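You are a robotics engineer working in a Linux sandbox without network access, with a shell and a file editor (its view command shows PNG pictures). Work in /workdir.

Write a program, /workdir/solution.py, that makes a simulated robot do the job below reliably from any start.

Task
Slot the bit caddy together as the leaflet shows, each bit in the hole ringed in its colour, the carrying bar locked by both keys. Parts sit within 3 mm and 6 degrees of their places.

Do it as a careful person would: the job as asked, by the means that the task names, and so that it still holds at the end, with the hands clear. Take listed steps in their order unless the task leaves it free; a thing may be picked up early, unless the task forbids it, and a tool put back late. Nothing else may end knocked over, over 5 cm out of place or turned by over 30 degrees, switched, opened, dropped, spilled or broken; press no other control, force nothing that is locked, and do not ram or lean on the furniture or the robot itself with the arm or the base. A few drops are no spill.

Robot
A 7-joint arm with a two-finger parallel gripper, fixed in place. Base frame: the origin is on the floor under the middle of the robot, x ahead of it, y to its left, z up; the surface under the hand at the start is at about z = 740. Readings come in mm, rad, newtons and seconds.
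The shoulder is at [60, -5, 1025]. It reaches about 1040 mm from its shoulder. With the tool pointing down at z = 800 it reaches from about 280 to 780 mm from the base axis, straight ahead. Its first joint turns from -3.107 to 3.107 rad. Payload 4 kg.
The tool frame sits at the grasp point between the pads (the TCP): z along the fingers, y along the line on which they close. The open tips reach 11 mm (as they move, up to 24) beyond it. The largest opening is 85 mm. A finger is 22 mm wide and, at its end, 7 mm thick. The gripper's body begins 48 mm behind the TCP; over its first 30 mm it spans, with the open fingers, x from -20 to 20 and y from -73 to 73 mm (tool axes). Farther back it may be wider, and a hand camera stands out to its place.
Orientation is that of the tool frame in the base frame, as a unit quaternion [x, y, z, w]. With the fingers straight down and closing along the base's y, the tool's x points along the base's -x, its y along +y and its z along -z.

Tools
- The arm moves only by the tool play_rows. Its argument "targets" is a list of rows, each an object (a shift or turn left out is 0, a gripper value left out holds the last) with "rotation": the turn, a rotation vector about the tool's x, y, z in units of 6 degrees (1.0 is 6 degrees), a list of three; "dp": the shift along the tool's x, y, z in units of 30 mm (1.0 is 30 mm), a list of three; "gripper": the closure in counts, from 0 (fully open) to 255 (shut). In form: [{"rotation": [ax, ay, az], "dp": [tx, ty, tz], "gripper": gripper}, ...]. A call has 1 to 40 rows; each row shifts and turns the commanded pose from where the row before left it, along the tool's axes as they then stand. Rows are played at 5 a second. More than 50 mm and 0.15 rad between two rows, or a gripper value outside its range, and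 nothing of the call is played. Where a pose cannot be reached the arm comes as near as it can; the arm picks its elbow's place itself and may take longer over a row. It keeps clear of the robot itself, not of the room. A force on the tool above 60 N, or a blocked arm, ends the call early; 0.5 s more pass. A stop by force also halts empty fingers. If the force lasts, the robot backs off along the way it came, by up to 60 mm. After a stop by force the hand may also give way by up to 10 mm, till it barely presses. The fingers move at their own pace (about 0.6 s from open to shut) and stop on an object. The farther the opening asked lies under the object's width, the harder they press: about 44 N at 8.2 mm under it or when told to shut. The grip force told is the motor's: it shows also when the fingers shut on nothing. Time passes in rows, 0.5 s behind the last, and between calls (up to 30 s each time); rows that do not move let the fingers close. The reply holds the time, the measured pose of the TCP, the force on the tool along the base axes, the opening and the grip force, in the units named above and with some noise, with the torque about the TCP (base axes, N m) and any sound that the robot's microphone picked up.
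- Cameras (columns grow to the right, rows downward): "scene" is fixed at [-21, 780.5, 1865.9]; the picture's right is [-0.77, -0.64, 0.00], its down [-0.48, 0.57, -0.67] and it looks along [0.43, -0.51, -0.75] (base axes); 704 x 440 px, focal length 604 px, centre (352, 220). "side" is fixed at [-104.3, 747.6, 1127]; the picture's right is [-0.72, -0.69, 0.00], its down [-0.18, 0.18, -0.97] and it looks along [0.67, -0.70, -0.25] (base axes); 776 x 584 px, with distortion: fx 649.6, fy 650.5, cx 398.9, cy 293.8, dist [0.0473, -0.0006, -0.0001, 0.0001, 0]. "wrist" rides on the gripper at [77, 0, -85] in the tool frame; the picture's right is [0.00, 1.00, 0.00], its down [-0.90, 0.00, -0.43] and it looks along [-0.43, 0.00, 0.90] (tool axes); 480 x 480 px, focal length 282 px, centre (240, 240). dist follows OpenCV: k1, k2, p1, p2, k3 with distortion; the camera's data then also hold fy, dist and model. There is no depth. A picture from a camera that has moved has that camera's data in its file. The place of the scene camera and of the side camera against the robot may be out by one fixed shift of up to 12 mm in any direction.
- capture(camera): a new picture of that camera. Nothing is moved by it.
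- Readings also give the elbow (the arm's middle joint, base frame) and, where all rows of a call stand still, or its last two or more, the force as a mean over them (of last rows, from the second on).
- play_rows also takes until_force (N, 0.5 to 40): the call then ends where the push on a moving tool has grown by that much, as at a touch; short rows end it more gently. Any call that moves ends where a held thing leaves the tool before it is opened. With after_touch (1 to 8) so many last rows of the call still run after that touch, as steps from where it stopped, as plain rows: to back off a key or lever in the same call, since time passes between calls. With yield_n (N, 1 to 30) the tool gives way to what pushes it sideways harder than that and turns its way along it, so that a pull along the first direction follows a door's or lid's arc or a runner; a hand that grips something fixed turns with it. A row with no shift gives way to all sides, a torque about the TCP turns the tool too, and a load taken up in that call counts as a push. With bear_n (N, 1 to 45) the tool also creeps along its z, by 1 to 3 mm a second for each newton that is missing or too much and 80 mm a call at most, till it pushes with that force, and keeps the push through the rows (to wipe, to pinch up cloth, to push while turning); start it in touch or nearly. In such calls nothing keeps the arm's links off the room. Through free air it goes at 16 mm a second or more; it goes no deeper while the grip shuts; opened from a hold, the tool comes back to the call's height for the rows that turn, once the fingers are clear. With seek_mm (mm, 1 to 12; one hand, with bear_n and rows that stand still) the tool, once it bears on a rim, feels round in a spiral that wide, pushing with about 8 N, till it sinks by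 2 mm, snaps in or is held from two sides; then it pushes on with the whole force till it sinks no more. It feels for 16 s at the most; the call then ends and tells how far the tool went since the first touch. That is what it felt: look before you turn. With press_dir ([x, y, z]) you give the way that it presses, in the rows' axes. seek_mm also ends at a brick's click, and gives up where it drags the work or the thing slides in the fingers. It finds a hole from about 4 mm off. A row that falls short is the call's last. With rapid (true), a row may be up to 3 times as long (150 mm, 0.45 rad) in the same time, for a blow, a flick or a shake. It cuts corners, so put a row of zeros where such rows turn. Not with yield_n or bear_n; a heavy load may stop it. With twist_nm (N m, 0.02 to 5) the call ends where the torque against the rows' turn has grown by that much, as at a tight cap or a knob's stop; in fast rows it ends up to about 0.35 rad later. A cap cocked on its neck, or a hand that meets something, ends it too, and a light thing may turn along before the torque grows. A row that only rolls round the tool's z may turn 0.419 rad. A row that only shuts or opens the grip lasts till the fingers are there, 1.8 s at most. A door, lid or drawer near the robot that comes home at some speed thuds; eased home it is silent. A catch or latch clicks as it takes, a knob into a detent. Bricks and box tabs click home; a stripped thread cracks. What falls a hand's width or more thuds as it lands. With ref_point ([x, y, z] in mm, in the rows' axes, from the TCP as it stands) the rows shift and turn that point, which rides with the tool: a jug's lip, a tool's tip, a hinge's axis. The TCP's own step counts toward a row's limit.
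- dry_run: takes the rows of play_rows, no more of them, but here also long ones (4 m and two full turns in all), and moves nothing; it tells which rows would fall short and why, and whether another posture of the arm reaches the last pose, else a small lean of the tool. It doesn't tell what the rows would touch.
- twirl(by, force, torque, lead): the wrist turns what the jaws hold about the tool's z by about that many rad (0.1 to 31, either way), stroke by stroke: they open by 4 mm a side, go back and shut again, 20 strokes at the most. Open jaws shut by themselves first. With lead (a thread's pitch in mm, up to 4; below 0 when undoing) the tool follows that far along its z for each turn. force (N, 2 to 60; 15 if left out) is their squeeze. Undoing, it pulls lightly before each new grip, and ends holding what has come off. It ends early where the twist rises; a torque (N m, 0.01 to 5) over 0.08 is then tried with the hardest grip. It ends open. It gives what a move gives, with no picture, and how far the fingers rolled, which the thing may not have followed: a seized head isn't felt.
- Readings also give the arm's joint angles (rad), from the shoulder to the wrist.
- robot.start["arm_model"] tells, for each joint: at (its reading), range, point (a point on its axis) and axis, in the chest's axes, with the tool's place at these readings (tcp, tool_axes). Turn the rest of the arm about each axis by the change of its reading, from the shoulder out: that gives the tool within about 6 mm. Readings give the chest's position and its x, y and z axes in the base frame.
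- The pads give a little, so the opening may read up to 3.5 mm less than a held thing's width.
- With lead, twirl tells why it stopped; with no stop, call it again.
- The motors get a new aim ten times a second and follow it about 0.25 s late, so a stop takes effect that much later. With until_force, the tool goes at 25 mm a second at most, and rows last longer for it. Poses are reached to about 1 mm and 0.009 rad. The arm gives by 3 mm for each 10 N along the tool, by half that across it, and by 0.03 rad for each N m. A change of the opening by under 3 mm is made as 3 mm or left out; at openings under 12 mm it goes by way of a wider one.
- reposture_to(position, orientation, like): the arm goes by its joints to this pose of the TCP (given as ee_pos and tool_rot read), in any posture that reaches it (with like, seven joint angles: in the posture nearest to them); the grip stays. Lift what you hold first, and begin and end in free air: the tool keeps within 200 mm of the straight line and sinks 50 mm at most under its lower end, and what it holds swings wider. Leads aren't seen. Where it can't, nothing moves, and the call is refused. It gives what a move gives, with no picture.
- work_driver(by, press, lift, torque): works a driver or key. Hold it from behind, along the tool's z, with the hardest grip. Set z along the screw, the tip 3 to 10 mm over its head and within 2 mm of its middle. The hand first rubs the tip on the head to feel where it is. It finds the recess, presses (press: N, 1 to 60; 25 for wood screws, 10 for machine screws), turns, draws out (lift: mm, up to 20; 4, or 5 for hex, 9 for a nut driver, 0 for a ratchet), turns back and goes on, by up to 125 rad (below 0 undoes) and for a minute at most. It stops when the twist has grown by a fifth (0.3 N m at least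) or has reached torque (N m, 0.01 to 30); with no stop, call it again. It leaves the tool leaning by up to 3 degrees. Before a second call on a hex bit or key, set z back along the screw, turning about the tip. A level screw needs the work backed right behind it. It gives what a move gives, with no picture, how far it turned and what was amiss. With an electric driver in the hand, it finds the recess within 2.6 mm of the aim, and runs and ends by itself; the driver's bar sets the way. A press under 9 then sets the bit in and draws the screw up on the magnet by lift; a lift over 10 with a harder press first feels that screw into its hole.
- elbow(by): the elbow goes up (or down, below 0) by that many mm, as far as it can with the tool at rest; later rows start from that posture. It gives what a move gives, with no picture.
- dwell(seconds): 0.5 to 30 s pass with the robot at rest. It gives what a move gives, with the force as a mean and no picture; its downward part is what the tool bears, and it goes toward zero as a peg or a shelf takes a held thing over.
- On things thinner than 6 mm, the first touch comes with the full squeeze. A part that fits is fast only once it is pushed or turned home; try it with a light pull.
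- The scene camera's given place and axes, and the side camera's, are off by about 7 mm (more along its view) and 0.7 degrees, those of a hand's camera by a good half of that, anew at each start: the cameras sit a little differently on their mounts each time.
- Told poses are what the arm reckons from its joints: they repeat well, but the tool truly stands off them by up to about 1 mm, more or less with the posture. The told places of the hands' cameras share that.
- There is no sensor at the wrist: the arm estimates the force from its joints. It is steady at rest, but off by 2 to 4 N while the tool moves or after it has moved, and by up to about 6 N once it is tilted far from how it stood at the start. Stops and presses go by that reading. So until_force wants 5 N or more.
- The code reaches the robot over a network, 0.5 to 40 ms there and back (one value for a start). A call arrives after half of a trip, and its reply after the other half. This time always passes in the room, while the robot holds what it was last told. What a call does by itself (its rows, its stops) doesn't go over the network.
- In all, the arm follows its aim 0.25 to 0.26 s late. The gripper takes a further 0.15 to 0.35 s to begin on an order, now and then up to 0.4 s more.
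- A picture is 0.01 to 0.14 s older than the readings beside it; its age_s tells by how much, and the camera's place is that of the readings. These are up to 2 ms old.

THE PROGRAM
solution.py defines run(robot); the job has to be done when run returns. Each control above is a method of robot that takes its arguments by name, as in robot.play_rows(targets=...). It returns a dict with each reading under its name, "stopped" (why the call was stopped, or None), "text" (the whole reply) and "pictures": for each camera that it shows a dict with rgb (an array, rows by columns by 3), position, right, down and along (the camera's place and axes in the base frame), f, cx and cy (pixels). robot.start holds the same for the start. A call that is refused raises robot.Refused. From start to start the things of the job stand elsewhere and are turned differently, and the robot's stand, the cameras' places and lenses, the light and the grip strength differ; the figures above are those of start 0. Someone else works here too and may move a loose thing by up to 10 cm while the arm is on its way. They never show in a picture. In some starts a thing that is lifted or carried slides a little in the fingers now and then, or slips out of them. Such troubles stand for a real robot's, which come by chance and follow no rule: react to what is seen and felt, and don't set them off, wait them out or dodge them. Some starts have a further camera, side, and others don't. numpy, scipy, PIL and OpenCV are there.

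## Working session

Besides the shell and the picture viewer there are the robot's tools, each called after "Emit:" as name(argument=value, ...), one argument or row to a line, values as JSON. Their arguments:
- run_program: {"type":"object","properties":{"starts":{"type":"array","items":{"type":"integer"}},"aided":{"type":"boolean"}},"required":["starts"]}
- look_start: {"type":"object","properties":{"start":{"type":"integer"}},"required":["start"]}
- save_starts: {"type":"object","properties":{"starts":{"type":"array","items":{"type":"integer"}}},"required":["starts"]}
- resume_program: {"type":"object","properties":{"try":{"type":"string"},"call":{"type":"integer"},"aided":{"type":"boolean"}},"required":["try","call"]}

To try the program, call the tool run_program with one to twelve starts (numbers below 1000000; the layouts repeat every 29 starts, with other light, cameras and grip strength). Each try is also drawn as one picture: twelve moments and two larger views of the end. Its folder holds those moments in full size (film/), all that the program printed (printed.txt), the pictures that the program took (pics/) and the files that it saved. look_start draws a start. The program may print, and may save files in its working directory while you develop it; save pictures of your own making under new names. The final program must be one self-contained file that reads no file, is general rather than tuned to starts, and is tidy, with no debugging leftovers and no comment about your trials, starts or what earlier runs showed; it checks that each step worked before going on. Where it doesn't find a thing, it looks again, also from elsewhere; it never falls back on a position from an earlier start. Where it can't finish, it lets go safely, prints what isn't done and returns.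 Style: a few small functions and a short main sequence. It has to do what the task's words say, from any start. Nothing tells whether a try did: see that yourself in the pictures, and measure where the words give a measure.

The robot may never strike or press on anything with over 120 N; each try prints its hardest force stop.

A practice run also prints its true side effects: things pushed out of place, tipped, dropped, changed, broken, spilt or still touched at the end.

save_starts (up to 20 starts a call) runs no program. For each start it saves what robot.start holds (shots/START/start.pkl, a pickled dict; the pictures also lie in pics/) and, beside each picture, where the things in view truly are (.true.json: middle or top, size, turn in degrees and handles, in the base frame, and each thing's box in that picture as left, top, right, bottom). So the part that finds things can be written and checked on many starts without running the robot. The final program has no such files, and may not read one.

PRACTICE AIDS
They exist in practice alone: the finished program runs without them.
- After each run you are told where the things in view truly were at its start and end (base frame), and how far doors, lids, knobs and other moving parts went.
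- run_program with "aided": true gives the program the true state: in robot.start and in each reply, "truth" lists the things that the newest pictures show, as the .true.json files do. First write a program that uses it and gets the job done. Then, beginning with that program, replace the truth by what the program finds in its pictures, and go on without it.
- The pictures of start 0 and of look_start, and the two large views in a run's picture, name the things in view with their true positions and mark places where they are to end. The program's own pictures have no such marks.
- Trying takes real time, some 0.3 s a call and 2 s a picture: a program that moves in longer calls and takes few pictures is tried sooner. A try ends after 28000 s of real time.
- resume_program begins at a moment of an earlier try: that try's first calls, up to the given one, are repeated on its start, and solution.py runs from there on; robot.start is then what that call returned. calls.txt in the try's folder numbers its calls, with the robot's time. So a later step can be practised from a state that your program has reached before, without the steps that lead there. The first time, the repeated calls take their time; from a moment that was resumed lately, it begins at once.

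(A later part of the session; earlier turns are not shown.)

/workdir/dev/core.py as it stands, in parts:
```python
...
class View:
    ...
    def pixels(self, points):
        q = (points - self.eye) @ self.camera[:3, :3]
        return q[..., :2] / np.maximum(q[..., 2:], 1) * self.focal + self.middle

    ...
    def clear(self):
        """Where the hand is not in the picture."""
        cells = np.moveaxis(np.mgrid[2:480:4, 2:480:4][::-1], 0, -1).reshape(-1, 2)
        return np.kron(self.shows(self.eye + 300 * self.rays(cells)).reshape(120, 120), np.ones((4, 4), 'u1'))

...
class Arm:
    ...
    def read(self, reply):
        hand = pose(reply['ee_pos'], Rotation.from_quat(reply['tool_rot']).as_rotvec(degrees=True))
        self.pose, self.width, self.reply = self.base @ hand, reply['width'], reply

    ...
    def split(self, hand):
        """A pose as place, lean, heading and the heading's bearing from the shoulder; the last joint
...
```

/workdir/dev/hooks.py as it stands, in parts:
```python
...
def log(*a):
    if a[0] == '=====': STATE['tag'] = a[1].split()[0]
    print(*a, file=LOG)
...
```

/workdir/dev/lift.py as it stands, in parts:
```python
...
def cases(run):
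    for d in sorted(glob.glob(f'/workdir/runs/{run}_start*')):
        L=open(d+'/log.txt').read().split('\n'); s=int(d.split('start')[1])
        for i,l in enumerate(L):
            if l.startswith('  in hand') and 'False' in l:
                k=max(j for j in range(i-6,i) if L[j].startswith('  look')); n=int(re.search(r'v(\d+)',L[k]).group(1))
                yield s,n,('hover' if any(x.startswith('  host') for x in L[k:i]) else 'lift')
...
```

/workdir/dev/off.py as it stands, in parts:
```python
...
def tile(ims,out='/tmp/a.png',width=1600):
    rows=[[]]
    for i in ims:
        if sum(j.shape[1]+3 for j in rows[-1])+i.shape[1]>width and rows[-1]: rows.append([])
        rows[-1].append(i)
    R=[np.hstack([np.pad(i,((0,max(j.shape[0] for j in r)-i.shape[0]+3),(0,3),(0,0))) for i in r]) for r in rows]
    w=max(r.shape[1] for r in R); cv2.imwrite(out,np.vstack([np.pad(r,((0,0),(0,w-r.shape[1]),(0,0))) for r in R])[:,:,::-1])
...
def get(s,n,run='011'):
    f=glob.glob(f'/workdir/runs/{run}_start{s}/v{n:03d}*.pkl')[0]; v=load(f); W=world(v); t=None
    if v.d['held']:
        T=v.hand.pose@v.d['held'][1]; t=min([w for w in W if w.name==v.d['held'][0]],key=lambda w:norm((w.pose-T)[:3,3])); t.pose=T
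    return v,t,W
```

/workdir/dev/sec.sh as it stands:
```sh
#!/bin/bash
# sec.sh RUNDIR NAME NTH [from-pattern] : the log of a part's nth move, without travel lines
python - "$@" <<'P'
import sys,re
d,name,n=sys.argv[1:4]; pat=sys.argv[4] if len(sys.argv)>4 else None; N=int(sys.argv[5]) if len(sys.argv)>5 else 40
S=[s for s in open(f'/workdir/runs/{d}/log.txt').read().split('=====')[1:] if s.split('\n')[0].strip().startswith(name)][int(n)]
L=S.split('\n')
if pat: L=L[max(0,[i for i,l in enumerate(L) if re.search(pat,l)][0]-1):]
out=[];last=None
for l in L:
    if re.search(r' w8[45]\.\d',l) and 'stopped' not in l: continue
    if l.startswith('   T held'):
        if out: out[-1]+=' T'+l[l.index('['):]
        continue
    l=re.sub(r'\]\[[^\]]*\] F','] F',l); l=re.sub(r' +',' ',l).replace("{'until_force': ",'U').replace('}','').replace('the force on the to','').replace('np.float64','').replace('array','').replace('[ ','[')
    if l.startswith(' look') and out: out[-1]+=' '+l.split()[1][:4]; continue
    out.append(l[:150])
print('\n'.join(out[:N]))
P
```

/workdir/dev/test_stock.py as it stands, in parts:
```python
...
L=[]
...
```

Emit:
run_program(
  starts=[322,326,329,336,337,338,339,340],
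  aided=true,
)

```text
start 322: the program ran to its end; ended at 777 s after 396 calls; force stops 0; side effects: none; picture: runs/019_start322/film.png
truly, at the start (base frame, mm): gable end middle [95.0, 605.0, 826.0], turned 45.0 degrees; long side rail middle [265.0, 612.0, 772.0], turned -45.0 degrees; gable end middle [134.0, 566.0, 826.0], turned 45.0 degrees; long side rail middle [308.0, 654.0, 772.0], turned -45.0 degrees; tenoned rail middle [529.0, 437.0, 782.0], turned -45.0 degrees; cross divider middle [173.0, 527.0, 772.0], turned 45.0 degrees; cross divider middle [211.0, 489.0, 772.0], turned 45.0 degrees; cross divider middle [248.0, 452.0, 772.0], turned 45.0 degrees; white boring bit middle [678.0, 192.0, 795.0], turned -45.0 degrees; yellow boring bit middle [672.0, 98.0, 795.0], turned -45.0 degrees; orange boring bit middle [766.0, 104.0, 795.0], turned -45.0 degrees; red boring bit middle [585.0, 186.0, 795.0], turned -45.0 degrees; green boring bit middle [665.0, 55.0, 760.0], turned -137.0 degrees; blue boring bit middle [692.0, 277.0, 760.0], turned -88.0 degrees; purple boring bit middle [570.0, 131.0, 762.0], turned 41.0 degrees; black boring bit middle [776.0, 214.0, 757.0], turned -2.0 degrees
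truly, at the end (base frame, mm): gable end middle [356.0, 423.0, 830.0], turned 45.0 degrees; long side rail middle [396.0, 304.0, 796.0], turned 135.0 degrees; gable end middle [515.0, 264.0, 830.0], turned 45.0 degrees; long side rail middle [475.0, 383.0, 796.0], turned 135.0 degrees; tenoned rail middle [435.0, 344.0, 786.0], turned -45.0 degrees; cross divider middle [395.0, 383.0, 796.0], turned 45.0 degrees; cross divider middle [284.0, 428.0, 762.0], turned 37.0 degrees; cross divider middle [475.0, 304.0, 796.0], turned 45.0 degrees; white boring bit middle [678.0, 192.0, 795.0], turned -45.0 degrees; yellow boring bit middle [672.0, 98.0, 795.0], turned -45.0 degrees; orange boring bit middle [766.0, 104.0, 795.0], turned -45.0 degrees; red boring bit middle [585.0, 186.0, 795.0], turned -45.0 degrees; green boring bit middle [665.0, 55.0, 760.0], turned -137.0 degrees; blue boring bit middle [692.0, 277.0, 760.0], turned -88.0 degrees; purple boring bit middle [570.0, 131.0, 762.0], turned 41.0 degrees; black boring bit middle [776.0, 214.0, 757.0], turned -2.0 degrees
Trying again: dropped.
Trying again: dropped.
Trying again: there is no room to take the divider.
Trying again: there is no room to take the divider.
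Trying again: there is no room to take the divider.
Trying again: there is no room to take the divider.
Trying again: there is no room to take the divider.
Trying again: dropped.
The caddy is complete.

start 326: the program ran to its end; ended at 412 s after 197 calls; force stops 0; side effects: none; picture: runs/019_start326/film.png
truly, at the start (base frame, mm): gable end middle [569.0, -60.0, 826.0], turned -45.0 degrees; long side rail middle [576.0, -230.0, 772.0], turned -135.0 degrees; gable end middle [530.0, -99.0, 826.0], turned -45.0 degrees; long side rail middle [619.0, -272.0, 772.0], turned -135.0 degrees; tenoned rail middle [402.0, -494.0, 782.0], turned -135.0 degrees; cross divider middle [491.0, -138.0, 772.0], turned -45.0 degrees; cross divider middle [454.0, -175.0, 772.0], turned -45.0 degrees; cross divider middle [416.0, -213.0, 772.0], turned -45.0 degrees; white boring bit middle [156.0, -643.0, 795.0], turned -135.0 degrees; yellow boring bit middle [63.0, -637.0, 795.0], turned -135.0 degrees; orange boring bit middle [68.0, -730.0, 795.0], turned -135.0 degrees; red boring bit middle [150.0, -549.0, 795.0], turned -135.0 degrees; green boring bit middle [-2.0, -709.0, 760.0], turned -133.0 degrees; blue boring bit middle [200.0, -599.0, 795.0], turned -135.0 degrees; purple boring bit middle [67.0, -563.0, 762.0], turned -40.0 degrees; black boring bit middle [180.0, -730.0, 757.0], turned 5.0 degrees
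truly, at the end (base frame, mm): gable end middle [387.0, -321.0, 830.0], turned -45.0 degrees; long side rail middle [576.0, -230.0, 772.0], turned -135.0 degrees; gable end middle [228.0, -479.0, 830.0], turned -45.0 degrees; long side rail middle [619.0, -272.0, 772.0], turned -135.0 degrees; tenoned rail middle [402.0, -494.0, 782.0], turned -135.0 degrees; cross divider middle [491.0, -138.0, 772.0], turned -45.0 degrees; cross divider middle [454.0, -175.0, 772.0], turned -45.0 degrees; cross divider middle [416.0, -213.0, 772.0], turned -45.0 degrees; white boring bit middle [156.0, -643.0, 795.0], turned -135.0 degrees; yellow boring bit middle [63.0, -637.0, 795.0], turned -135.0 degrees; orange boring bit middle [68.0, -730.0, 795.0], turned -135.0 degrees; red boring bit middle [151.0, -549.0, 795.0], turned -135.0 degrees; green boring bit middle [-2.0, -709.0, 760.0], turned -133.0 degrees; blue boring bit middle [200.0, -599.0, 795.0], turned -135.0 degrees; purple boring bit middle [67.0, -563.0, 762.0], turned -40.0 degrees; black boring bit middle [180.0, -730.0, 757.0], turned 5.0 degrees
Trying again: the gable slipped.
Trying again: the gable slipped.
Trying again: dropped.
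Trying again: there is no room to take the bar.
Trying again: there is no room to take the bar.
Trying again: there is no room to take the bar.
Trying again: there is no room to take the bar.
Trying again: there is no room to take the bar.
The caddy is complete.

start 329: the program ran to its end; ended at 983 s after 460 calls; force stops 0; side effects: none; picture: runs/019_start329/film.png
truly, at the start (base frame, mm): gable end middle [495.0, 460.0, 826.0], turned 0.0 degrees; long side rail middle [620.0, 345.0, 772.0], turned -90.0 degrees; gable end middle [495.0, 405.0, 826.0], turned 0.0 degrees; long side rail middle [680.0, 345.0, 772.0], turned -90.0 degrees; tenoned rail middle [683.0, 35.0, 782.0], turned -90.0 degrees; cross divider middle [495.0, 350.0, 772.0], turned 0.0 degrees; cross divider middle [495.0, 297.0, 772.0], turned 0.0 degrees; cross divider middle [495.0, 244.0, 772.0], turned 0.0 degrees; white boring bit middle [615.0, -244.0, 795.0], turned -90.0 degrees; yellow boring bit middle [545.0, -306.0, 795.0], turned -90.0 degrees; orange boring bit middle [615.0, -368.0, 795.0], turned -90.0 degrees; red boring bit middle [545.0, -182.0, 795.0], turned -90.0 degrees; green boring bit middle [474.0, -409.0, 760.0], turned -82.0 degrees; blue boring bit middle [710.0, -213.0, 783.0], turned -27.0 degrees; purple boring bit middle [545.0, -244.0, 795.0], turned -90.0 degrees; black boring bit middle [615.0, -306.0, 795.0], turned -90.0 degrees
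truly, at the end (base frame, mm): gable end middle [550.0, 147.0, 830.0], turned 0.0 degrees; long side rail middle [495.0, 35.0, 796.0], turned -90.0 degrees; gable end middle [550.0, -77.0, 830.0], turned 0.0 degrees; long side rail middle [607.0, 35.0, 796.0], turned -90.0 degrees; tenoned rail middle [550.0, 35.0, 786.0], turned -90.0 degrees; cross divider middle [460.0, 96.0, 808.0], turned -12.0 degrees; cross divider middle [551.0, 35.0, 796.0], turned 0.0 degrees; cross divider middle [551.0, -21.0, 796.0], turned 0.0 degrees; white boring bit middle [615.0, -244.0, 795.0], turned -90.0 degrees; yellow boring bit middle [545.0, -306.0, 795.0], turned -90.0 degrees; orange boring bit middle [615.0, -368.0, 795.0], turned -90.0 degrees; red boring bit middle [545.0, -182.0, 795.0], turned -90.0 degrees; green boring bit middle [474.0, -409.0, 760.0], turned -82.0 degrees; blue boring bit middle [710.0, -213.0, 783.0], turned -27.0 degrees; purple boring bit middle [545.0, -244.0, 795.0], turned -90.0 degrees; black boring bit middle [615.0, -306.0, 795.0], turned -90.0 degrees
Trying again: dropped.
Trying again: dropped.
Trying again: there is no room to take the divider.
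Trying again: dropped.
Trying again: the divider is not where it was.
Trying again: there is no room to take the divider.
Trying again: there is no room to take the divider.
Trying again: there is no room to take the divider.
Trying again: there is no room to take the divider.
The caddy is complete.

start 336: the program ran to its end; ended at 864 s after 422 calls; force stops 0; side effects: none; picture: runs/019_start336/film.png
truly, at the start (base frame, mm): gable end middle [131.0, 569.0, 826.0], turned 45.0 degrees; long side rail middle [301.0, 576.0, 772.0], turned -45.0 degrees; gable end middle [170.0, 530.0, 826.0], turned 45.0 degrees; long side rail middle [343.0, 619.0, 772.0], turned -45.0 degrees; tenoned rail middle [564.0, 402.0, 782.0], turned -45.0 degrees; cross divider middle [209.0, 491.0, 772.0], turned 45.0 degrees; cross divider middle [246.0, 454.0, 772.0], turned 45.0 degrees; cross divider middle [284.0, 416.0, 772.0], turned 45.0 degrees; white boring bit middle [713.0, 156.0, 795.0], turned -45.0 degrees; yellow boring bit middle [708.0, 63.0, 795.0], turned -45.0 degrees; orange boring bit middle [801.0, 69.0, 795.0], turned -45.0 degrees; red boring bit middle [620.0, 151.0, 795.0], turned -45.0 degrees; green boring bit middle [765.0, -29.0, 758.0], turned -122.0 degrees; blue boring bit middle [733.0, 229.0, 761.0], turned 62.0 degrees; purple boring bit middle [656.0, 68.0, 762.0], turned -130.0 degrees; black boring bit middle [824.0, 174.0, 757.0], turned 12.0 degrees
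truly, at the end (base frame, mm): gable end middle [391.0, 387.0, 830.0], turned 45.0 degrees; long side rail middle [431.0, 268.0, 796.0], turned 135.0 degrees; gable end middle [550.0, 228.0, 830.0], turned 45.0 degrees; long side rail middle [510.0, 347.0, 796.0], turned 135.0 degrees; tenoned rail middle [470.0, 308.0, 786.0], turned -45.0 degrees; cross divider middle [430.0, 348.0, 796.0], turned 45.0 degrees; cross divider middle [220.0, 466.0, 770.0], turned 45.0 degrees; cross divider middle [509.0, 268.0, 796.0], turned 45.0 degrees; white boring bit middle [713.0, 156.0, 795.0], turned -45.0 degrees; yellow boring bit middle [708.0, 63.0, 795.0], turned -45.0 degrees; orange boring bit middle [801.0, 69.0, 795.0], turned -45.0 degrees; red boring bit middle [620.0, 151.0, 795.0], turned -45.0 degrees; green boring bit middle [765.0, -29.0, 758.0], turned -121.0 degrees; blue boring bit middle [733.0, 229.0, 761.0], turned 62.0 degrees; purple boring bit middle [656.0, 68.0, 762.0], turned -130.0 degrees; black boring bit middle [824.0, 173.0, 757.0], turned 79.0 degrees
Trying again: the gable slipped.
Trying again: the gable slipped.
Trying again: dropped.
Trying again: dropped.
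Trying again: there is no room to take the divider.
Trying again: there is no room to take the divider.
Trying again: there is no room to take the divider.
Trying again: there is no room to take the divider.
Trying again: there is no room to take the divider.
Trying again: there is no room to take the divider.
Trying again: there is no room to take the divider.
Trying again: there is no room to take the divider.
Trying again: there is no room to take the divider.
Trying again: there is no room to take the divider.
Trying again: dropped.
The caddy is complete.

start 337: the program ran to its end; ended at 419 s after 179 calls; force stops 0; side effects: none; picture: runs/019_start337/film.png
truly, at the start (base frame, mm): gable end middle [495.0, 510.0, 826.0], turned 0.0 degrees; long side rail middle [620.0, 395.0, 772.0], turned -90.0 degrees; gable end middle [495.0, 455.0, 826.0], turned 0.0 degrees; long side rail middle [680.0, 395.0, 772.0], turned -90.0 degrees; tenoned rail middle [683.0, 85.0, 782.0], turned -90.0 degrees; cross divider middle [495.0, 400.0, 772.0], turned 0.0 degrees; cross divider middle [495.0, 347.0, 772.0], turned 0.0 degrees; cross divider middle [495.0, 294.0, 772.0], turned 0.0 degrees; white boring bit middle [615.0, -194.0, 795.0], turned -90.0 degrees; yellow boring bit middle [545.0, -256.0, 795.0], turned -90.0 degrees; orange boring bit middle [615.0, -318.0, 795.0], turned -90.0 degrees; red boring bit middle [545.0, -132.0, 795.0], turned -90.0 degrees; green boring bit middle [475.0, -361.0, 760.0], turned 102.0 degrees; blue boring bit middle [666.0, -145.0, 761.0], turned 7.0 degrees; purple boring bit middle [545.0, -194.0, 795.0], turned -90.0 degrees; black boring bit middle [640.0, -248.0, 795.0], turned -78.0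 degrees
truly, at the end (base frame, mm): gable end middle [550.0, 197.0, 830.0], turned 0.0 degrees; long side rail middle [620.0, 395.0, 772.0], turned -90.0 degrees; gable end middle [550.0, -27.0, 830.0], turned 0.0 degrees; long side rail middle [680.0, 395.0, 772.0], turned -90.0 degrees; tenoned rail middle [683.0, 85.0, 782.0], turned -90.0 degrees; cross divider middle [495.0, 400.0, 772.0], turned 0.0 degrees; cross divider middle [495.0, 347.0, 772.0], turned 0.0 degrees; cross divider middle [495.0, 294.0, 772.0], turned 0.0 degrees; white boring bit middle [615.0, -194.0, 795.0], turned -90.0 degrees; yellow boring bit middle [545.0, -256.0, 795.0], turned -90.0 degrees; orange boring bit middle [615.0, -318.0, 795.0], turned -90.0 degrees; red boring bit middle [545.0, -132.0, 795.0], turned -90.0 degrees; green boring bit middle [475.0, -361.0, 760.0], turned 102.0 degrees; blue boring bit middle [666.0, -145.0, 761.0], turned 7.0 degrees; purple boring bit middle [545.0, -194.0, 795.0], turned -90.0 degrees; black boring bit middle [640.0, -248.0, 795.0], turned -78.0 degrees
Trying again: the gable slipped.
Trying again: dropped.
Trying again: there is no room to take the bar.
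Trying again: there is no room to take the bar.
Trying again: there is no room to take the bar.
Trying again: there is no room to take the bar.
Trying again: there is no room to take the bar.
The caddy is complete.

start 338: the program ran to its end; ended at 384 s after 176 calls; force stops 0; side effects: none; picture: runs/019_start338/film.png
truly, at the start (base frame, mm): gable end middle [495.0, 410.0, 826.0], turned 0.0 degrees; long side rail middle [620.0, 295.0, 772.0], turned -90.0 degrees; gable end middle [495.0, 355.0, 826.0], turned 0.0 degrees; long side rail middle [680.0, 295.0, 772.0], turned -90.0 degrees; tenoned rail middle [683.0, -15.0, 782.0], turned -90.0 degrees; cross divider middle [495.0, 300.0, 772.0], turned 0.0 degrees; cross divider middle [495.0, 247.0, 772.0], turned 0.0 degrees; cross divider middle [495.0, 194.0, 772.0], turned 0.0 degrees; white boring bit middle [615.0, -294.0, 795.0], turned -90.0 degrees; yellow boring bit middle [545.0, -356.0, 795.0], turned -90.0 degrees; orange boring bit middle [617.0, -416.0, 796.0], turned -93.0 degrees; red boring bit middle [545.0, -232.0, 795.0], turned -90.0 degrees; green boring bit middle [591.0, -463.0, 768.0], turned -117.0 degrees; blue boring bit middle [676.0, -213.0, 761.0], turned 13.0 degrees; purple boring bit middle [513.0, -312.0, 762.0], turned -173.0 degrees; black boring bit middle [668.0, -327.0, 764.0], turned 35.0 degrees
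truly, at the end (base frame, mm): gable end middle [550.0, 97.0, 830.0], turned 0.0 degrees; long side rail middle [620.0, 295.0, 772.0], turned -90.0 degrees; gable end middle [551.0, -127.0, 830.0], turned 0.0 degrees; long side rail middle [680.0, 295.0, 772.0], turned -90.0 degrees; tenoned rail middle [683.0, -15.0, 782.0], turned -90.0 degrees; cross divider middle [495.0, 300.0, 772.0], turned 0.0 degrees; cross divider middle [495.0, 247.0, 772.0], turned 0.0 degrees; cross divider middle [495.0, 194.0, 772.0], turned 0.0 degrees; white boring bit middle [615.0, -294.0, 795.0], turned -90.0 degrees; yellow boring bit middle [545.0, -356.0, 795.0], turned -90.0 degrees; orange boring bit middle [617.0, -416.0, 796.0], turned -93.0 degrees; red boring bit middle [545.0, -232.0, 795.0], turned -90.0 degrees; green boring bit middle [591.0, -463.0, 768.0], turned -117.0 degrees; blue boring bit middle [676.0, -213.0, 761.0], turned 13.0 degrees; purple boring bit middle [513.0, -312.0, 762.0], turned -173.0 degrees; black boring bit middle [669.0, -327.0, 764.0], turned 35.0 degrees
Trying again: dropped.
Trying again: there is no room to take the bar.
Trying again: there is no room to take the bar.
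Trying again: there is no room to take the bar.
Trying again: there is no room to take the bar.
Trying again: there is no room to take the bar.
The caddy is complete.

start 339: the program ran to its end; ended at 871 s after 396 calls; force stops 0; side effects: none; picture: runs/019_start339/film.png
truly, at the start (base frame, mm): gable end middle [445.0, 360.0, 826.0], turned 0.0 degrees; long side rail middle [570.0, 245.0, 772.0], turned -90.0 degrees; gable end middle [445.0, 305.0, 826.0], turned 0.0 degrees; long side rail middle [630.0, 245.0, 772.0], turned -90.0 degrees; tenoned rail middle [633.0, -65.0, 782.0], turned -90.0 degrees; cross divider middle [445.0, 250.0, 772.0], turned 0.0 degrees; cross divider middle [445.0, 197.0, 772.0], turned 0.0 degrees; cross divider middle [445.0, 144.0, 772.0], turned 0.0 degrees; white boring bit middle [565.0, -344.0, 795.0], turned -90.0 degrees; yellow boring bit middle [495.0, -406.0, 795.0], turned -90.0 degrees; orange boring bit middle [565.0, -468.0, 795.0], turned -90.0 degrees; red boring bit middle [495.0, -282.0, 795.0], turned -90.0 degrees; green boring bit middle [550.0, -569.0, 748.0], turned -64.0 degrees; blue boring bit middle [627.0, -252.0, 761.0], turned -125.0 degrees; purple boring bit middle [446.0, -335.0, 762.0], turned -164.0 degrees; black boring bit middle [635.0, -417.0, 762.0], turned -55.0 degrees
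truly, at the end (base frame, mm): gable end middle [500.0, 47.0, 830.0], turned 0.0 degrees; long side rail middle [513.0, 91.0, 764.0], turned 180.0 degrees; gable end middle [500.0, -177.0, 830.0], turned 0.0 degrees; long side rail middle [557.0, -65.0, 796.0], turned 90.0 degrees; tenoned rail middle [500.0, -65.0, 786.0], turned -90.0 degrees; cross divider middle [501.0, -8.0, 796.0], turned 0.0 degrees; cross divider middle [501.0, -65.0, 796.0], turned 0.0 degrees; cross divider middle [500.0, -121.0, 796.0], turned 0.0 degrees; white boring bit middle [565.0, -344.0, 795.0], turned -90.0 degrees; yellow boring bit middle [495.0, -406.0, 795.0], turned -90.0 degrees; orange boring bit middle [565.0, -468.0, 795.0], turned -90.0 degrees; red boring bit middle [495.0, -282.0, 795.0], turned -90.0 degrees; green boring bit middle [550.0, -569.0, 748.0], turned -64.0 degrees; blue boring bit middle [627.0, -252.0, 761.0], turned -125.0 degrees; purple boring bit middle [446.0, -335.0, 762.0], turned -164.0 degrees; black boring bit middle [634.0, -415.0, 762.0], turned -55.0 degrees
Trying again: dropped.
Trying again: there is no room to take the side rail.
Trying again: there is no room to take the side rail.
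Trying again: there is no room to take the side rail.
Trying again: there is no room to take the side rail.
Trying again: there is no room to take the side rail.
Trying again: dropped.
Trying again: row 4 steps farther than a row can; nothing moved.
Trying again: dropped.
The caddy is complete.

start 340: the program ran to its end; ended at 1058 s after 482 calls; force stops 0; side effects: caddy cross2 on the floor; picture: runs/019_start340/film.png
truly, at the start (base frame, mm): gable end middle [545.0, 460.0, 826.0], turned 0.0 degrees; long side rail middle [670.0, 345.0, 772.0], turned -90.0 degrees; gable end middle [545.0, 405.0, 826.0], turned 0.0 degrees; long side rail middle [730.0, 345.0, 772.0], turned -90.0 degrees; tenoned rail middle [733.0, 35.0, 782.0], turned -90.0 degrees; cross divider middle [545.0, 350.0, 772.0], turned 0.0 degrees; cross divider middle [545.0, 297.0, 772.0], turned 0.0 degrees; cross divider middle [545.0, 244.0, 772.0], turned 0.0 degrees; white boring bit middle [665.0, -244.0, 795.0], turned -90.0 degrees; yellow boring bit middle [595.0, -306.0, 795.0], turned -90.0 degrees; orange boring bit middle [665.0, -368.0, 795.0], turned -90.0 degrees; red boring bit middle [595.0, -182.0, 795.0], turned -90.0 degrees; green boring bit middle [567.0, -414.0, 758.0], turned -149.0 degrees; blue boring bit middle [678.0, -93.0, 779.0], turned 20.0 degrees; purple boring bit middle [569.0, -231.0, 778.0], turned 143.0 degrees; black boring bit middle [665.0, -306.0, 795.0], turned -90.0 degrees
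truly, at the end (base frame, mm): gable end middle [600.0, 148.0, 830.0], turned 0.0 degrees; long side rail middle [544.0, 36.0, 796.0], turned 90.0 degrees; gable end middle [600.0, -77.0, 830.0], turned 0.0 degrees; long side rail middle [656.0, 36.0, 801.0], turned -90.0 degrees; tenoned rail middle [600.0, 36.0, 786.0], turned -90.0 degrees; cross divider middle [545.0, 350.0, 772.0], turned 0.0 degrees; cross divider middle [600.0, 36.0, 799.0], turned 0.0 degrees; cross divider middle [282.0, 115.0, 4.0], turned 169.0 degrees; white boring bit middle [665.0, -244.0, 795.0], turned -90.0 degrees; yellow boring bit middle [595.0, -306.0, 795.0], turned -90.0 degrees; orange boring bit middle [665.0, -368.0, 795.0], turned -90.0 degrees; red boring bit middle [595.0, -182.0, 795.0], turned -90.0 degrees; green boring bit middle [567.0, -414.0, 758.0], turned -149.0 degrees; blue boring bit middle [680.0, -92.0, 779.0], turned 57.0 degrees; purple boring bit middle [569.0, -231.0, 777.0], turned 143.0 degrees; black boring bit middle [665.0, -306.0, 795.0], turned -90.0 degrees
Trying again: dropped.
Trying again: dropped.
Trying again: there is no room to take the divider.
Trying again: there is no room to take the divider.
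Trying again: the divider is not where it was.
Trying again: there is no room to take the divider.
Trying again: there is no room to take the divider.
The caddy is complete.
```

```bash
cd /workdir; cp -r src src_019
cat > dev/_v.py <<'E'
from off import *
import re
ims=[]; k=0
for d in sorted(glob.glob('/workdir/runs/019_*')):
    s=int(d[-3:]); L=open(d+'/log.txt').read().split('\n')
    for i,l in enumerate(L):
        if l.startswith('DROP'):
            j=[n for n in range(i,len(L)) if L[n].startswith('RESULT')][0]
            sp=[x for x in L[i:j] if x.startswith('  spot')]
            looks=[int(x.split()[1][1:4]) for x in L[i:j] if x.startswith('  look')]
            ev=[x.split()[0][:4]+(x.split()[1] if x.split()[0] in('pecks','plan','sits') else '') for x in L[i:j] if x.strip() and x.split()[0] in('pecks','TROUBLE','sits','GIVEUP')]
            print(k,s,l[5:],'v',looks[0],'|',re.sub(r'array|np.float64|[()]| +(?= )','',sp[0][7:]),'|',len(sp),L[j][-5:],' '.join(ev)[:70])
            c=np.array(list(map(float,re.findall(r'-?\d+\.\d*',sp[0])[1:4])))
            V=[get(s,n,'019')[0] for n in looks[:4]]
            v=max(V,key=lambda v:v.clear[tuple(np.clip(v.pixels(c),0,479).astype(int)[::-1])]*500+v.pixels(c)[1]*.3-norm(v.pixels(c)-(240,330)))
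            x,y=np.clip(v.pixels(c),(135,100),(345,380)).astype(int)
            im=(255*(v.rgb[y-100:y+100,x-135:x+135]/255)**.8).astype('u1')[::-1,::-1].copy(); cv2.putText(im,str(k),(3,18),0,.6,(255,255,0),2); ims.append(im); k+=1
tile(ims,width=1400)
E
OMP_NUM_THREADS=1 python dev/_v.py | cut -c1-210
```

```text
Traceback (most recent call last):
  File "/workdir/dev/_v.py", line 12, in <module>
    print(k,s,l[5:],'v',looks[0],'|',re.sub(r'array|np.float64|[()]| +(?= )','',sp[0][7:]),'|',len(sp),L[j][-5:],' '.join(ev)[:70])
                                                                                ~~^^^
IndexError: list index out of range
```

View /tmp/a.png

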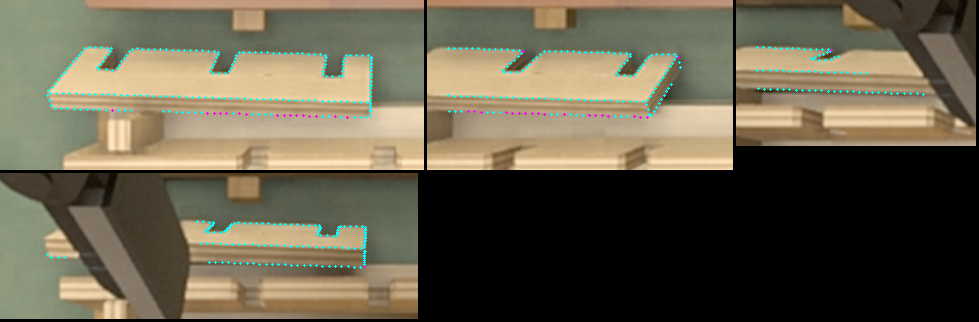

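```bash
cd /workdir; sed -i "s/            looks=/            if not sp: print('--',s,l,L[i+1][:90]); continue\n            looks=/" dev/_v.py; OMP_NUM_THREADS=1 python dev/_v.py | cut -c1-200
```

```text
-- 322 DROP side rail 18 [128.2 305.4 238.4]  252.9 n2 [128.2 305.2 238.5] e[ 32.2 138.5  -9.6][ 7.5 -8.2 82.8] F[ 1. -1.  0.] w8.8    
0 322 divider 10 [-49.3 115.6 217.8] v 63 | divider 0.92 [-43.62, 185.64, -19.93], [-0.14, -0.96, 0.26], -7.14 | 6 False TROU TROU TROU TROU TROU TROUTraceback (most recent call last):
  File "/workdir/dev/_v.py", line 16, in <module>
    v=max(V,key=lambda v:v.clear[tuple(np.clip(v.pixels(c),0,479).astype(int)[::-1])]*500+v.pixels(c)[1]*.3-norm(v.pixels(c)-(240,330)))
  File "/workdir/dev/_v.py", line 16, in <lambda>
    v=max(V,key=lambda v:v.clear[tuple(np.clip(v.pixels(c),0,479).astype(int)[::-1])]*500+v.pixels(c)[1]*.3-norm(v.pixels(c)-(240,330)))
                         ~~~~~~~~~~~~~~~~~~~~~~~~~~~~~~~~~~~~~~~~~~~~~~~~~~~~~~~~~~~~^~~~
OverflowError: Python integer 500 out of bounds for uint8
```

View /tmp/a.png

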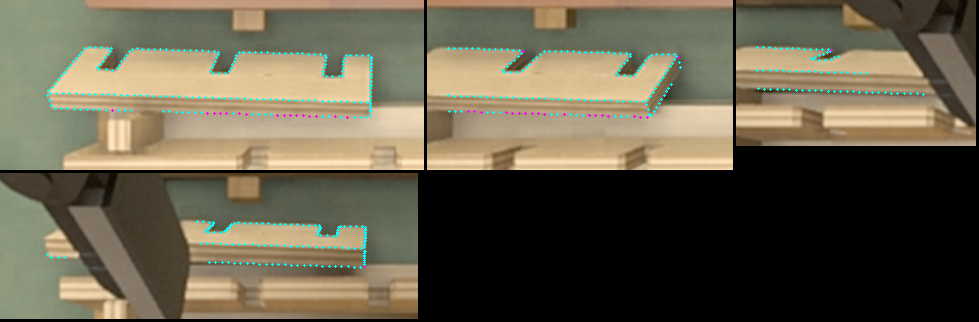

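```bash
cd /workdir; sed -i "s/\]\*500+/]*500.+/; s/L\[i+1\]\[:90\]/L[i-1][-90:]/" dev/_v.py; OMP_NUM_THREADS=1 python dev/_v.py | cut -c1-190
```

```text
-- 322 DROP side rail 18 [128.2 305.4 238.4]   in hand 0.8 [ 0.3  -0.33  0.03 -0.02  0.04 -0.  ] False
0 322 divider 10 [-49.3 115.6 217.8] v 63 | divider 0.92 [-43.62, 185.64, -19.93], [-0.14, -0.96, 0.26], -7.14 | 6 False TROU TROU TROU TROU TROU TROU
1 322 divider 5 [-83.5 315.9 218.8] v 92 | divider 0.93 [-57.49, 344.54, -5.92], [-0.33, 0.94, 0.01], -117.38 | 1  True TROU peck1 sits0.93 peck1 sits1.0 peck2 sits0.99
2 326 bar 9 [ -71.7 -158.2  186.5] v 38 | bar 1.0 [-91.49, -84.41, -18.28], [-0.62, 0.01, 0.78], -87.58 | 6 False TROU TROU TROU TROU TROU TROU
3 329 side rail 13 [ 55.4  -3.9 127.2] v 40 | side rail 0.92 [73.32, 73.79, 31.63], [-0. , -0.24, 0.97], 90.07 | 1  True TROU peck1 sits0.95 peck1 sits0.96
4 329 divider 12 [-46.7  23.6 218.9] v 62 | divider 0.77 [-117.34, 7.6 , -26.21], [ 0.11, -0. , 0.99], 89.86 | 2  True TROU TROU peck1 sits0.97 peck2 sits1.0
5 329 divider 15 [-29.2  55.8 220.1] v 96 | divider 0.75 [162.85, 27.18, -32.47], [-0.33, 0.01, 0.95], -89.19 | 8 False TROU TROU TROU TROU TROU TROU
6 336 side rail 36 [-54.7   3.7  97.6] v 46 | side rail 0.9 [-55.99, 0.5 , -0.46], [-0.01, -0. , 1. ], 90.13 | 1  True TROU peck1 sits0.96
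7 336 divider 3 [-80.9 261.5 191.5] v 76 | divider 0.97 [-64.98, 269.81, -5.23], [ 0.01, 1. , -0.01], -0.53 | 6 False TROU TROU TROU TROU TROU TROU
8 336 divider 20 [-36.3  56.9 104.2] v 133 | divider 0.74 [158.35, -53.81, -8.15], [-0.35, 0.01, 0.94], -88.96 | 1 False TROU
9 337 bar 17 [ -73.4 -121.4  202.6] v 35 | bar 0.93 [-113. , -84.42, -1.24], [-0.38, 0.88, 0.29], 7.28 | 6 False TROU TROU TROU TROU TROU TROU
10 338 bar 9 [ -72.5 -157.8  186.5] v 28 | bar 0.97 [-105.73, -58.99, -17.6 ], [0.56, 0.01, 0.83], 87.21 | 6 False TROU TROU TROU TROU TROU TROU
11 339 side rail 20 [ -2.2 132.8 218.5] v 33 | side rail 0.93 [ 13.55, 163.58, -21.29], [-0.02, -0.7 , 0.72], -1.33 | 6 False TROU TROU TROU TROU TROU TROU
12 339 divider 17 [-24.8   0.1 158.3] v 76 | divider 0.93 [-48.17, 11.11, 19.56], [-0.44, 0.88, -0.2 ], -113.36 | 2  True TROU peck1 sits0.86 peck2 sits0.95 TROU peck1 sits0.97
13 339 divider 12 [ 23.3 113.5 222.8] v 109 | divider 0.97 [-19.92, 184.89, -24.81], [ 0. , -0.01, 1. ], 177.48 | 1  True TROU peck1 sits0.98
14 340 side rail 16 [-45.7  21.4 218. ] v 35 | side rail 0.85 [-124.15, 64.46, 8.86], [ 0.89, 0.45, -0.05], 87.52 | 1  True TROU peck1 sits0.83 peck1 sits0.91 peck1 sits0.91
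15 340 divider 12 [-44.4  23.3 219.5] v 70 | divider 0.69 [56.67, 2.48, 47.76], [ 0.06, -0.07, -1. ], -0.56 | 12 False TROU TROU TROU TROU TROU TROU
```

View /tmp/a.png

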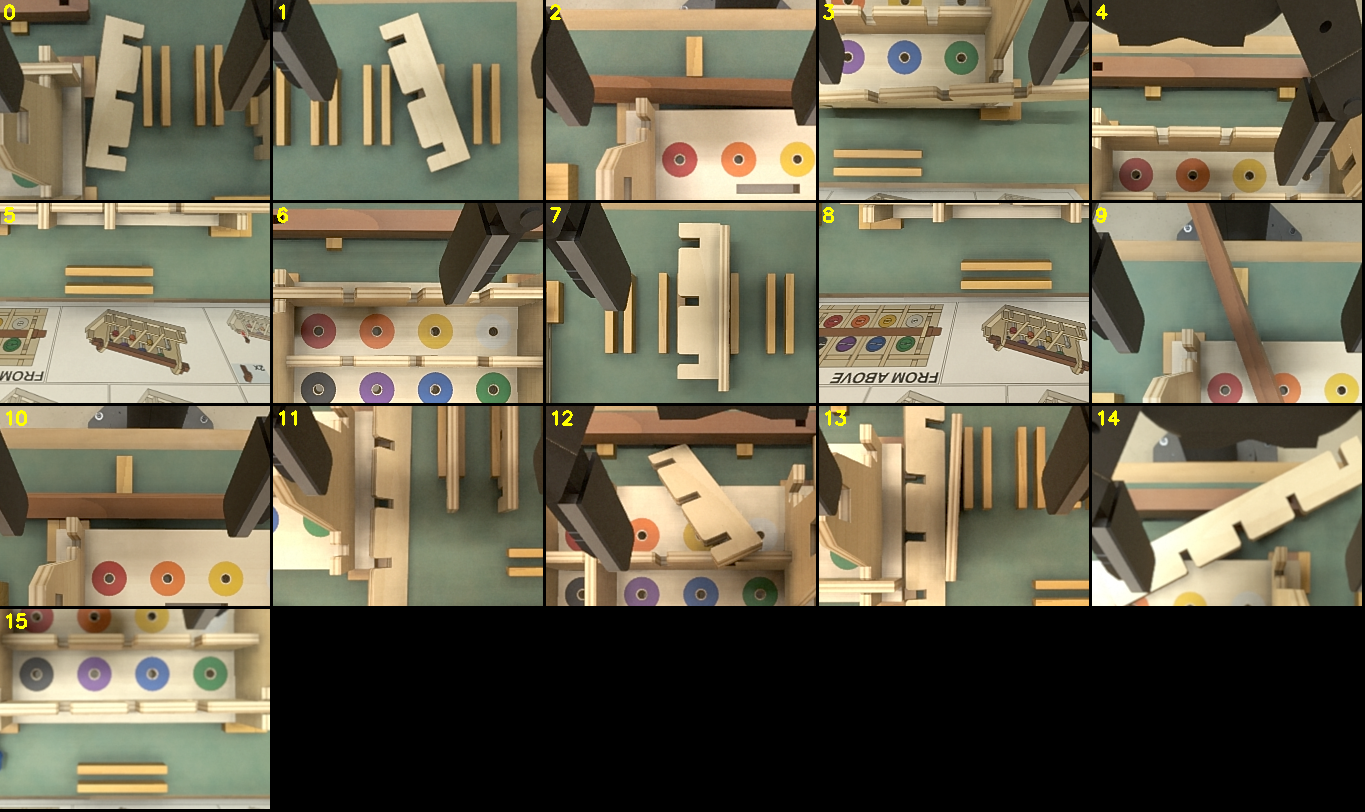

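```bash
cd /workdir; for s in 326 336 337; do grep -B4 "TROUBLE the gable slipped" runs/019_start$s/log.txt | grep -E "in hand|T held" | cut -c1-100; done; echo; grep -h "in hand" runs/019_*/log.txt | awk '{print $3}' | sort -n | awk '{a[NR]=$1} END{print NR, a[1],a[int(NR*.05)],a[int(NR*.25)],a[int(NR*.5)],a[NR]}'; grep -B5 -A3 "TROUBLE row" runs/019_start339/log.txt | cut -c1-200; grep -E "T NEW long|DROP|RESULT" runs/019_start340/log.txt | cut -c1-100 | tail -12
```

```text
   T held gable end [-4.7  0.5 51.5] 0
   T held gable end [-4.7  0.5 51.5] 0
  in hand 0.64 [  0.84   0.62 -16.21  -0.1   -0.36   0.24] False
   T held gable end [-1.4  1.2 78.3] 0
   T held gable end [-1.4  1.2 78.3] 0
  in hand 0.67 [  1.57   0.07 -31.69   0.09  -0.82  -0.25] False
   T held gable end [-0.5 -0.  49.8] 0
   T held gable end [-0.5 -0.  49.8] 0
  in hand 0.63 [ -0.07   0.29 -12.8    0.03  -0.26  -0.1 ] False
  in hand 0.67 [ -0.06   0.09 -31.63   0.08  -0.18  -0.19] False
   T held gable end [-15.4   0.5  83.1] 0
   T held gable end [-15.4   0.5  83.1] 0
  in hand 0.55 [  1.18  -0.25 -33.11   0.03  -0.5    0.01] False

117 0.55 0.62 0.68 0.73 0.91
 680.4 n2 [-55.3 208.8  17.8] e[ 0.5 -0.   4.7][ 0.1  0.1 -0.3] F[-1.  1.  2.] w20.8     
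 681.7 n4 [-23.8 209.   45.3] e[0.1 0.2 0.4][ 0.1  0.1 -0.3] F[-1.  3. -1.] w20.8     
  look v092_divider
  sits 0.95 [-0.8  -0.21  0.07 -0.03  0.27 -0.31]
===== divider
TROUBLE row 4 steps farther than a row can; nothing moved
 683.1 n2 [-23.9 209.   45. ] e[0.  0.2 0.1][ 0.1  0.1 -0.3] F[-1.  3. -1.] w27.9     
 684.4 n4 [  8.3 208.6  77. ] e[ 0.4 -0.2  0.3][ 0.2  0.1 -0.4] F[-1.  2.  0.] w27.9     
 685.8 n4 [-29.  200.3 161.1] e[ 0.2 -0.2  0.3][ 0.2  0.1 -0.4] F[ 2.  2. -1.] w27.9     
DROP side rail 16 [-45.7  21.4 218. ]
   T NEW long side rail [-107.   74.    8.] -63.0 92
   T NEW long side rail [ 71. 310. 111.] -180.0 90
   T NEW long side rail [-53. 371.  -4.] 0.0 0
   T NEW long side rail [-56.   1.  20.] 90.0 0
RESULT side rail True
   T NEW long side rail [57.  1. 28.] -90.0 4
RESULT side rail True
DROP divider 12 [-44.4  23.3 219.5]
RESULT divider False
   T NEW long side rail [56.  0. 24.] -90.0 2
RESULT divider True
```

```bash
cd /workdir; dev/sec.sh 019_start340 side 4 "in hand" 24 | cut -c1-140; grep -h -A1 "  left" runs/01[679]_*/log.txt | grep left | awk '{print ($2>2.5||$2<-2.5)?"big":"ok"}' | sort | uniq -c
```

```text
 in hand 0.75 [-0.16 -0.39 -0.4 0.01 0.04 0.06] False
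 404.8 n18 [56.9 -11.7 98.8] e[0.9 0.3 0.1] F[-1. 1. -0.] w8.7 q[-0.6 1.1 -1. 1.1 0.4 1.2 1.4]  T[-1.9  0.4 27.4] 0
 406.8 n7 [56.1 -12. 84.4] e[0.1 0. 0.7] F[-0. -0. 1.] w8.7 U15  T[-2.8  0.2 27.6] 0 v063 T[-2.8  0.2 27.6] 0
 host 0.98 [0.33 0.42 0.03]
 in hand 0.7 [-0.24 0.04 -0.21 0. -0. 0.14] False
 408.3 n2 [56.7 -11.1 84.1] e[0.4 0.5 -0.3] F[-1. -2. 1.] w8.7  T[-2.6  0.6 27.4] 0
 412.2 n17 [56.5 -12.5 54.4] e[0.2 -0.9 0.7] F[-1. -1. 1.] w8.7 U12  T[-2.3 -0.2 27.9] 0
 pecks 1
 413.8 n6 [56.7 -11.6 49.3] e[0.4 0. 9.6] F[-1. -0. 4.] w9.3 U12 stopped in row 5: o  T[-3.1 -0.4 27.3] 2
 left 5.5
 415.1 n2 [56.9 -12.4 48.7] e[0.6 -0.8 -0.6] F[-1. -0. 1.] w20.5 
 T NEW long side rail [57. 1. 28.] -90.0 4
 416.4 n4 [56.3 -35.6 88. ] e[0.1 -1.4 -0.2] F[-2. -1. -1.] w20.5  v064
 sits 0.81 [1.46 -0.76 1.57 -0.08 0.16 -0.01]
RESULT side rail True

     23 big
    475 ok
```

```bash
cd /workdir; python - <<'E'
import glob,re
for f in sorted(glob.glob('/workdir/runs/01[679]_*/log.txt')):
    for sec in open(f).read().split('=====')[1:]:
        L=sec.split('\n'); name=L[0].strip()
        for i,l in enumerate(L):
            if l.startswith('  left') and abs(float(l.split()[1]))>2.2:
                pl=[x for x in L if x.startswith('  plan')][-1].split()[-1]
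                nxt=[re.sub(r' +',' ',x.strip())[:48] for x in L[i:] if x.startswith(('  sits','   T NEW'))][:3]
                print(f[14:26],name,pl,'T' if any('TROUBLE' in x for x in L[:i]) else '',l.split()[1],'|'.join(nxt).replace('T NEW ','').replace('boring bit',''))
E
```

```text
016_start290 blue 24  -2.6 blue  [ 14. -403. 9.] 95.0 83|sits 0.55 [ 0.56 -3.42 15.87 0.68 0.25 0. ]
016_start290 gable 20 T 3.4 gable end [-49. 370. 50.] 0.0 0|sits 0.91 [ 5.36 -1.86 -0.58 -0.48 -0.37 0.56]
016_start294 yellow 20  6.8 yellow  [-39. 27. 33.] -66.0 46|sits 0.37 [-0.93 -1.17 19.92 -0.35 0.09 -0. ]|sits 0.21 [-0.22 0.44 11.87 -0.01 0.08 -0. ]
016_start295 divider 20  -2.6 cross divider [ -0. -57. 20.] 0.0 0|sits 1.0 [ 1.06 -0.67 -0.78 0.01 -0.06 0.27]
016_start295 orange 20  10.5 orange  [-38. -29. 32.] -82.0 46|sits 0.38 [-0.69 0.11 1.3 0.48 -0.17 0. ]|sits 0.23 [ 0.46 -0.41 5.77 -0.13 -0.13 -0. ]
016_start295 orange 24  16.0 orange  [ 0. -271. 43.] -33.0 0|sits 0.77 [-0.29 0.37 19.4 0.13 -0.15 -0. ]
016_start296 orange 20  8.9 orange  [-44. -28. 39.] -70.0 58|sits 0.35 [-0.46 0.87 11.29 0.44 -0.11 -0. ]|sits 0.23 [-0.15 0.37 4.9 -0.28 0.04 -0. ]
016_start296 orange 24  16.7 orange  [ 1. -271. 43.] -12.0 0|sits 0.65 [-0.08 0.71 20.91 -0.08 -0.26 -0. ]
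016_start299 tenoned rail 20 T 3.8 tenoned rail [132. 7. 6.] -90.0 0|sits 0.91 [-3.17 0.69 1.86 0.63 0.06 0.16]
016_start299 yellow 20  3.0 yellow  [-38. 29. 32.] -82.0 46|sits 0.45 [-1.57 0.58 1.48 0.16 -0.09 0. ]|sits 0.23 [ 0.95 0.13 3.06 0.27 -0.5 -0. ]
016_start299 yellow 20  3.6 yellow  [-44. 31. 40.] -158.0 61|sits 0.36 [ 0.2 1.53 0.36 0.2 -0.09 0. ]|sits 0.26 [ 0.66 0.12 3.64 0.09 -0.45 -0. ]
016_start299 yellow 20  3.6 yellow  [-29. 29. 23.] 79.0 0|sits 0.93 [-0.22 0.72 0.11 0.01 -0.11 -0. ]
016_start301 red 20  5.0 red  [-28. -89. 43.] 0.0 13|sits 0.61 [-3.18 -0.67 23.18 -0.4 -0.39 -0. ]|sits 0.4 [-1.51 0.03 11.08 -0.79 -0.76 0. ]
016_start302 black 24  7.3 black  [ 96. -340. 2.] -127.0 10|sits 0.26 [ 0.65 0.4 14.71 -0.23 0.05 -0. ]
017_start303 side rail 20  3.4 long side rail [58. -0. 20.] 90.0 0|sits 0.88 [0.59 0.87 0.43 0.13 0.06 0.04]
017_start306 side rail 20  -13.9 long side rail [60. 2. 39.] -90.0 19|long side rail [60. 2. 36.] -90.0 44|sits 0.36 [ 0.6 3.45 16.47 -0.67 -0.05 0.05]
017_start315 blue 0  6.8 blue  [ -31. -188. -14.] -54.0 8|sits 0.52 [ 0.73 -0.11 -7.4 0.31 -0.25 0. ]
017_start316 bar 149.5  3.1 
019_start326 gable 20 T -4.9 sits 0.95 [ 0.1 0.81 0.03 0.19 -0.1 -0.26]
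019_start336 gable 20 T -3.8 sits 0.91 [-0.5 -0.12 -0.13 0.07 0.13 -0.27]
019_start336 gable 20  -4.0 gable end [ -0. 112. 54.] 45.0 0|sits 0.89 [-1. 0.12 -0.52 0.1 0.1 0.2 ]
019_start340 gable 20  6.7 gable end [ 0. -113. 54.] 0.0 0|sits 0.87 [-0.78 -0.07 -1.43 -0.04 0.26 0.06]
019_start340 side rail 20  5.5 long side rail [57. 1. 28.] -90.0 4|sits 0.81 [ 1.46 -0.76 1.57 -0.08 0.16 -0.01]
```

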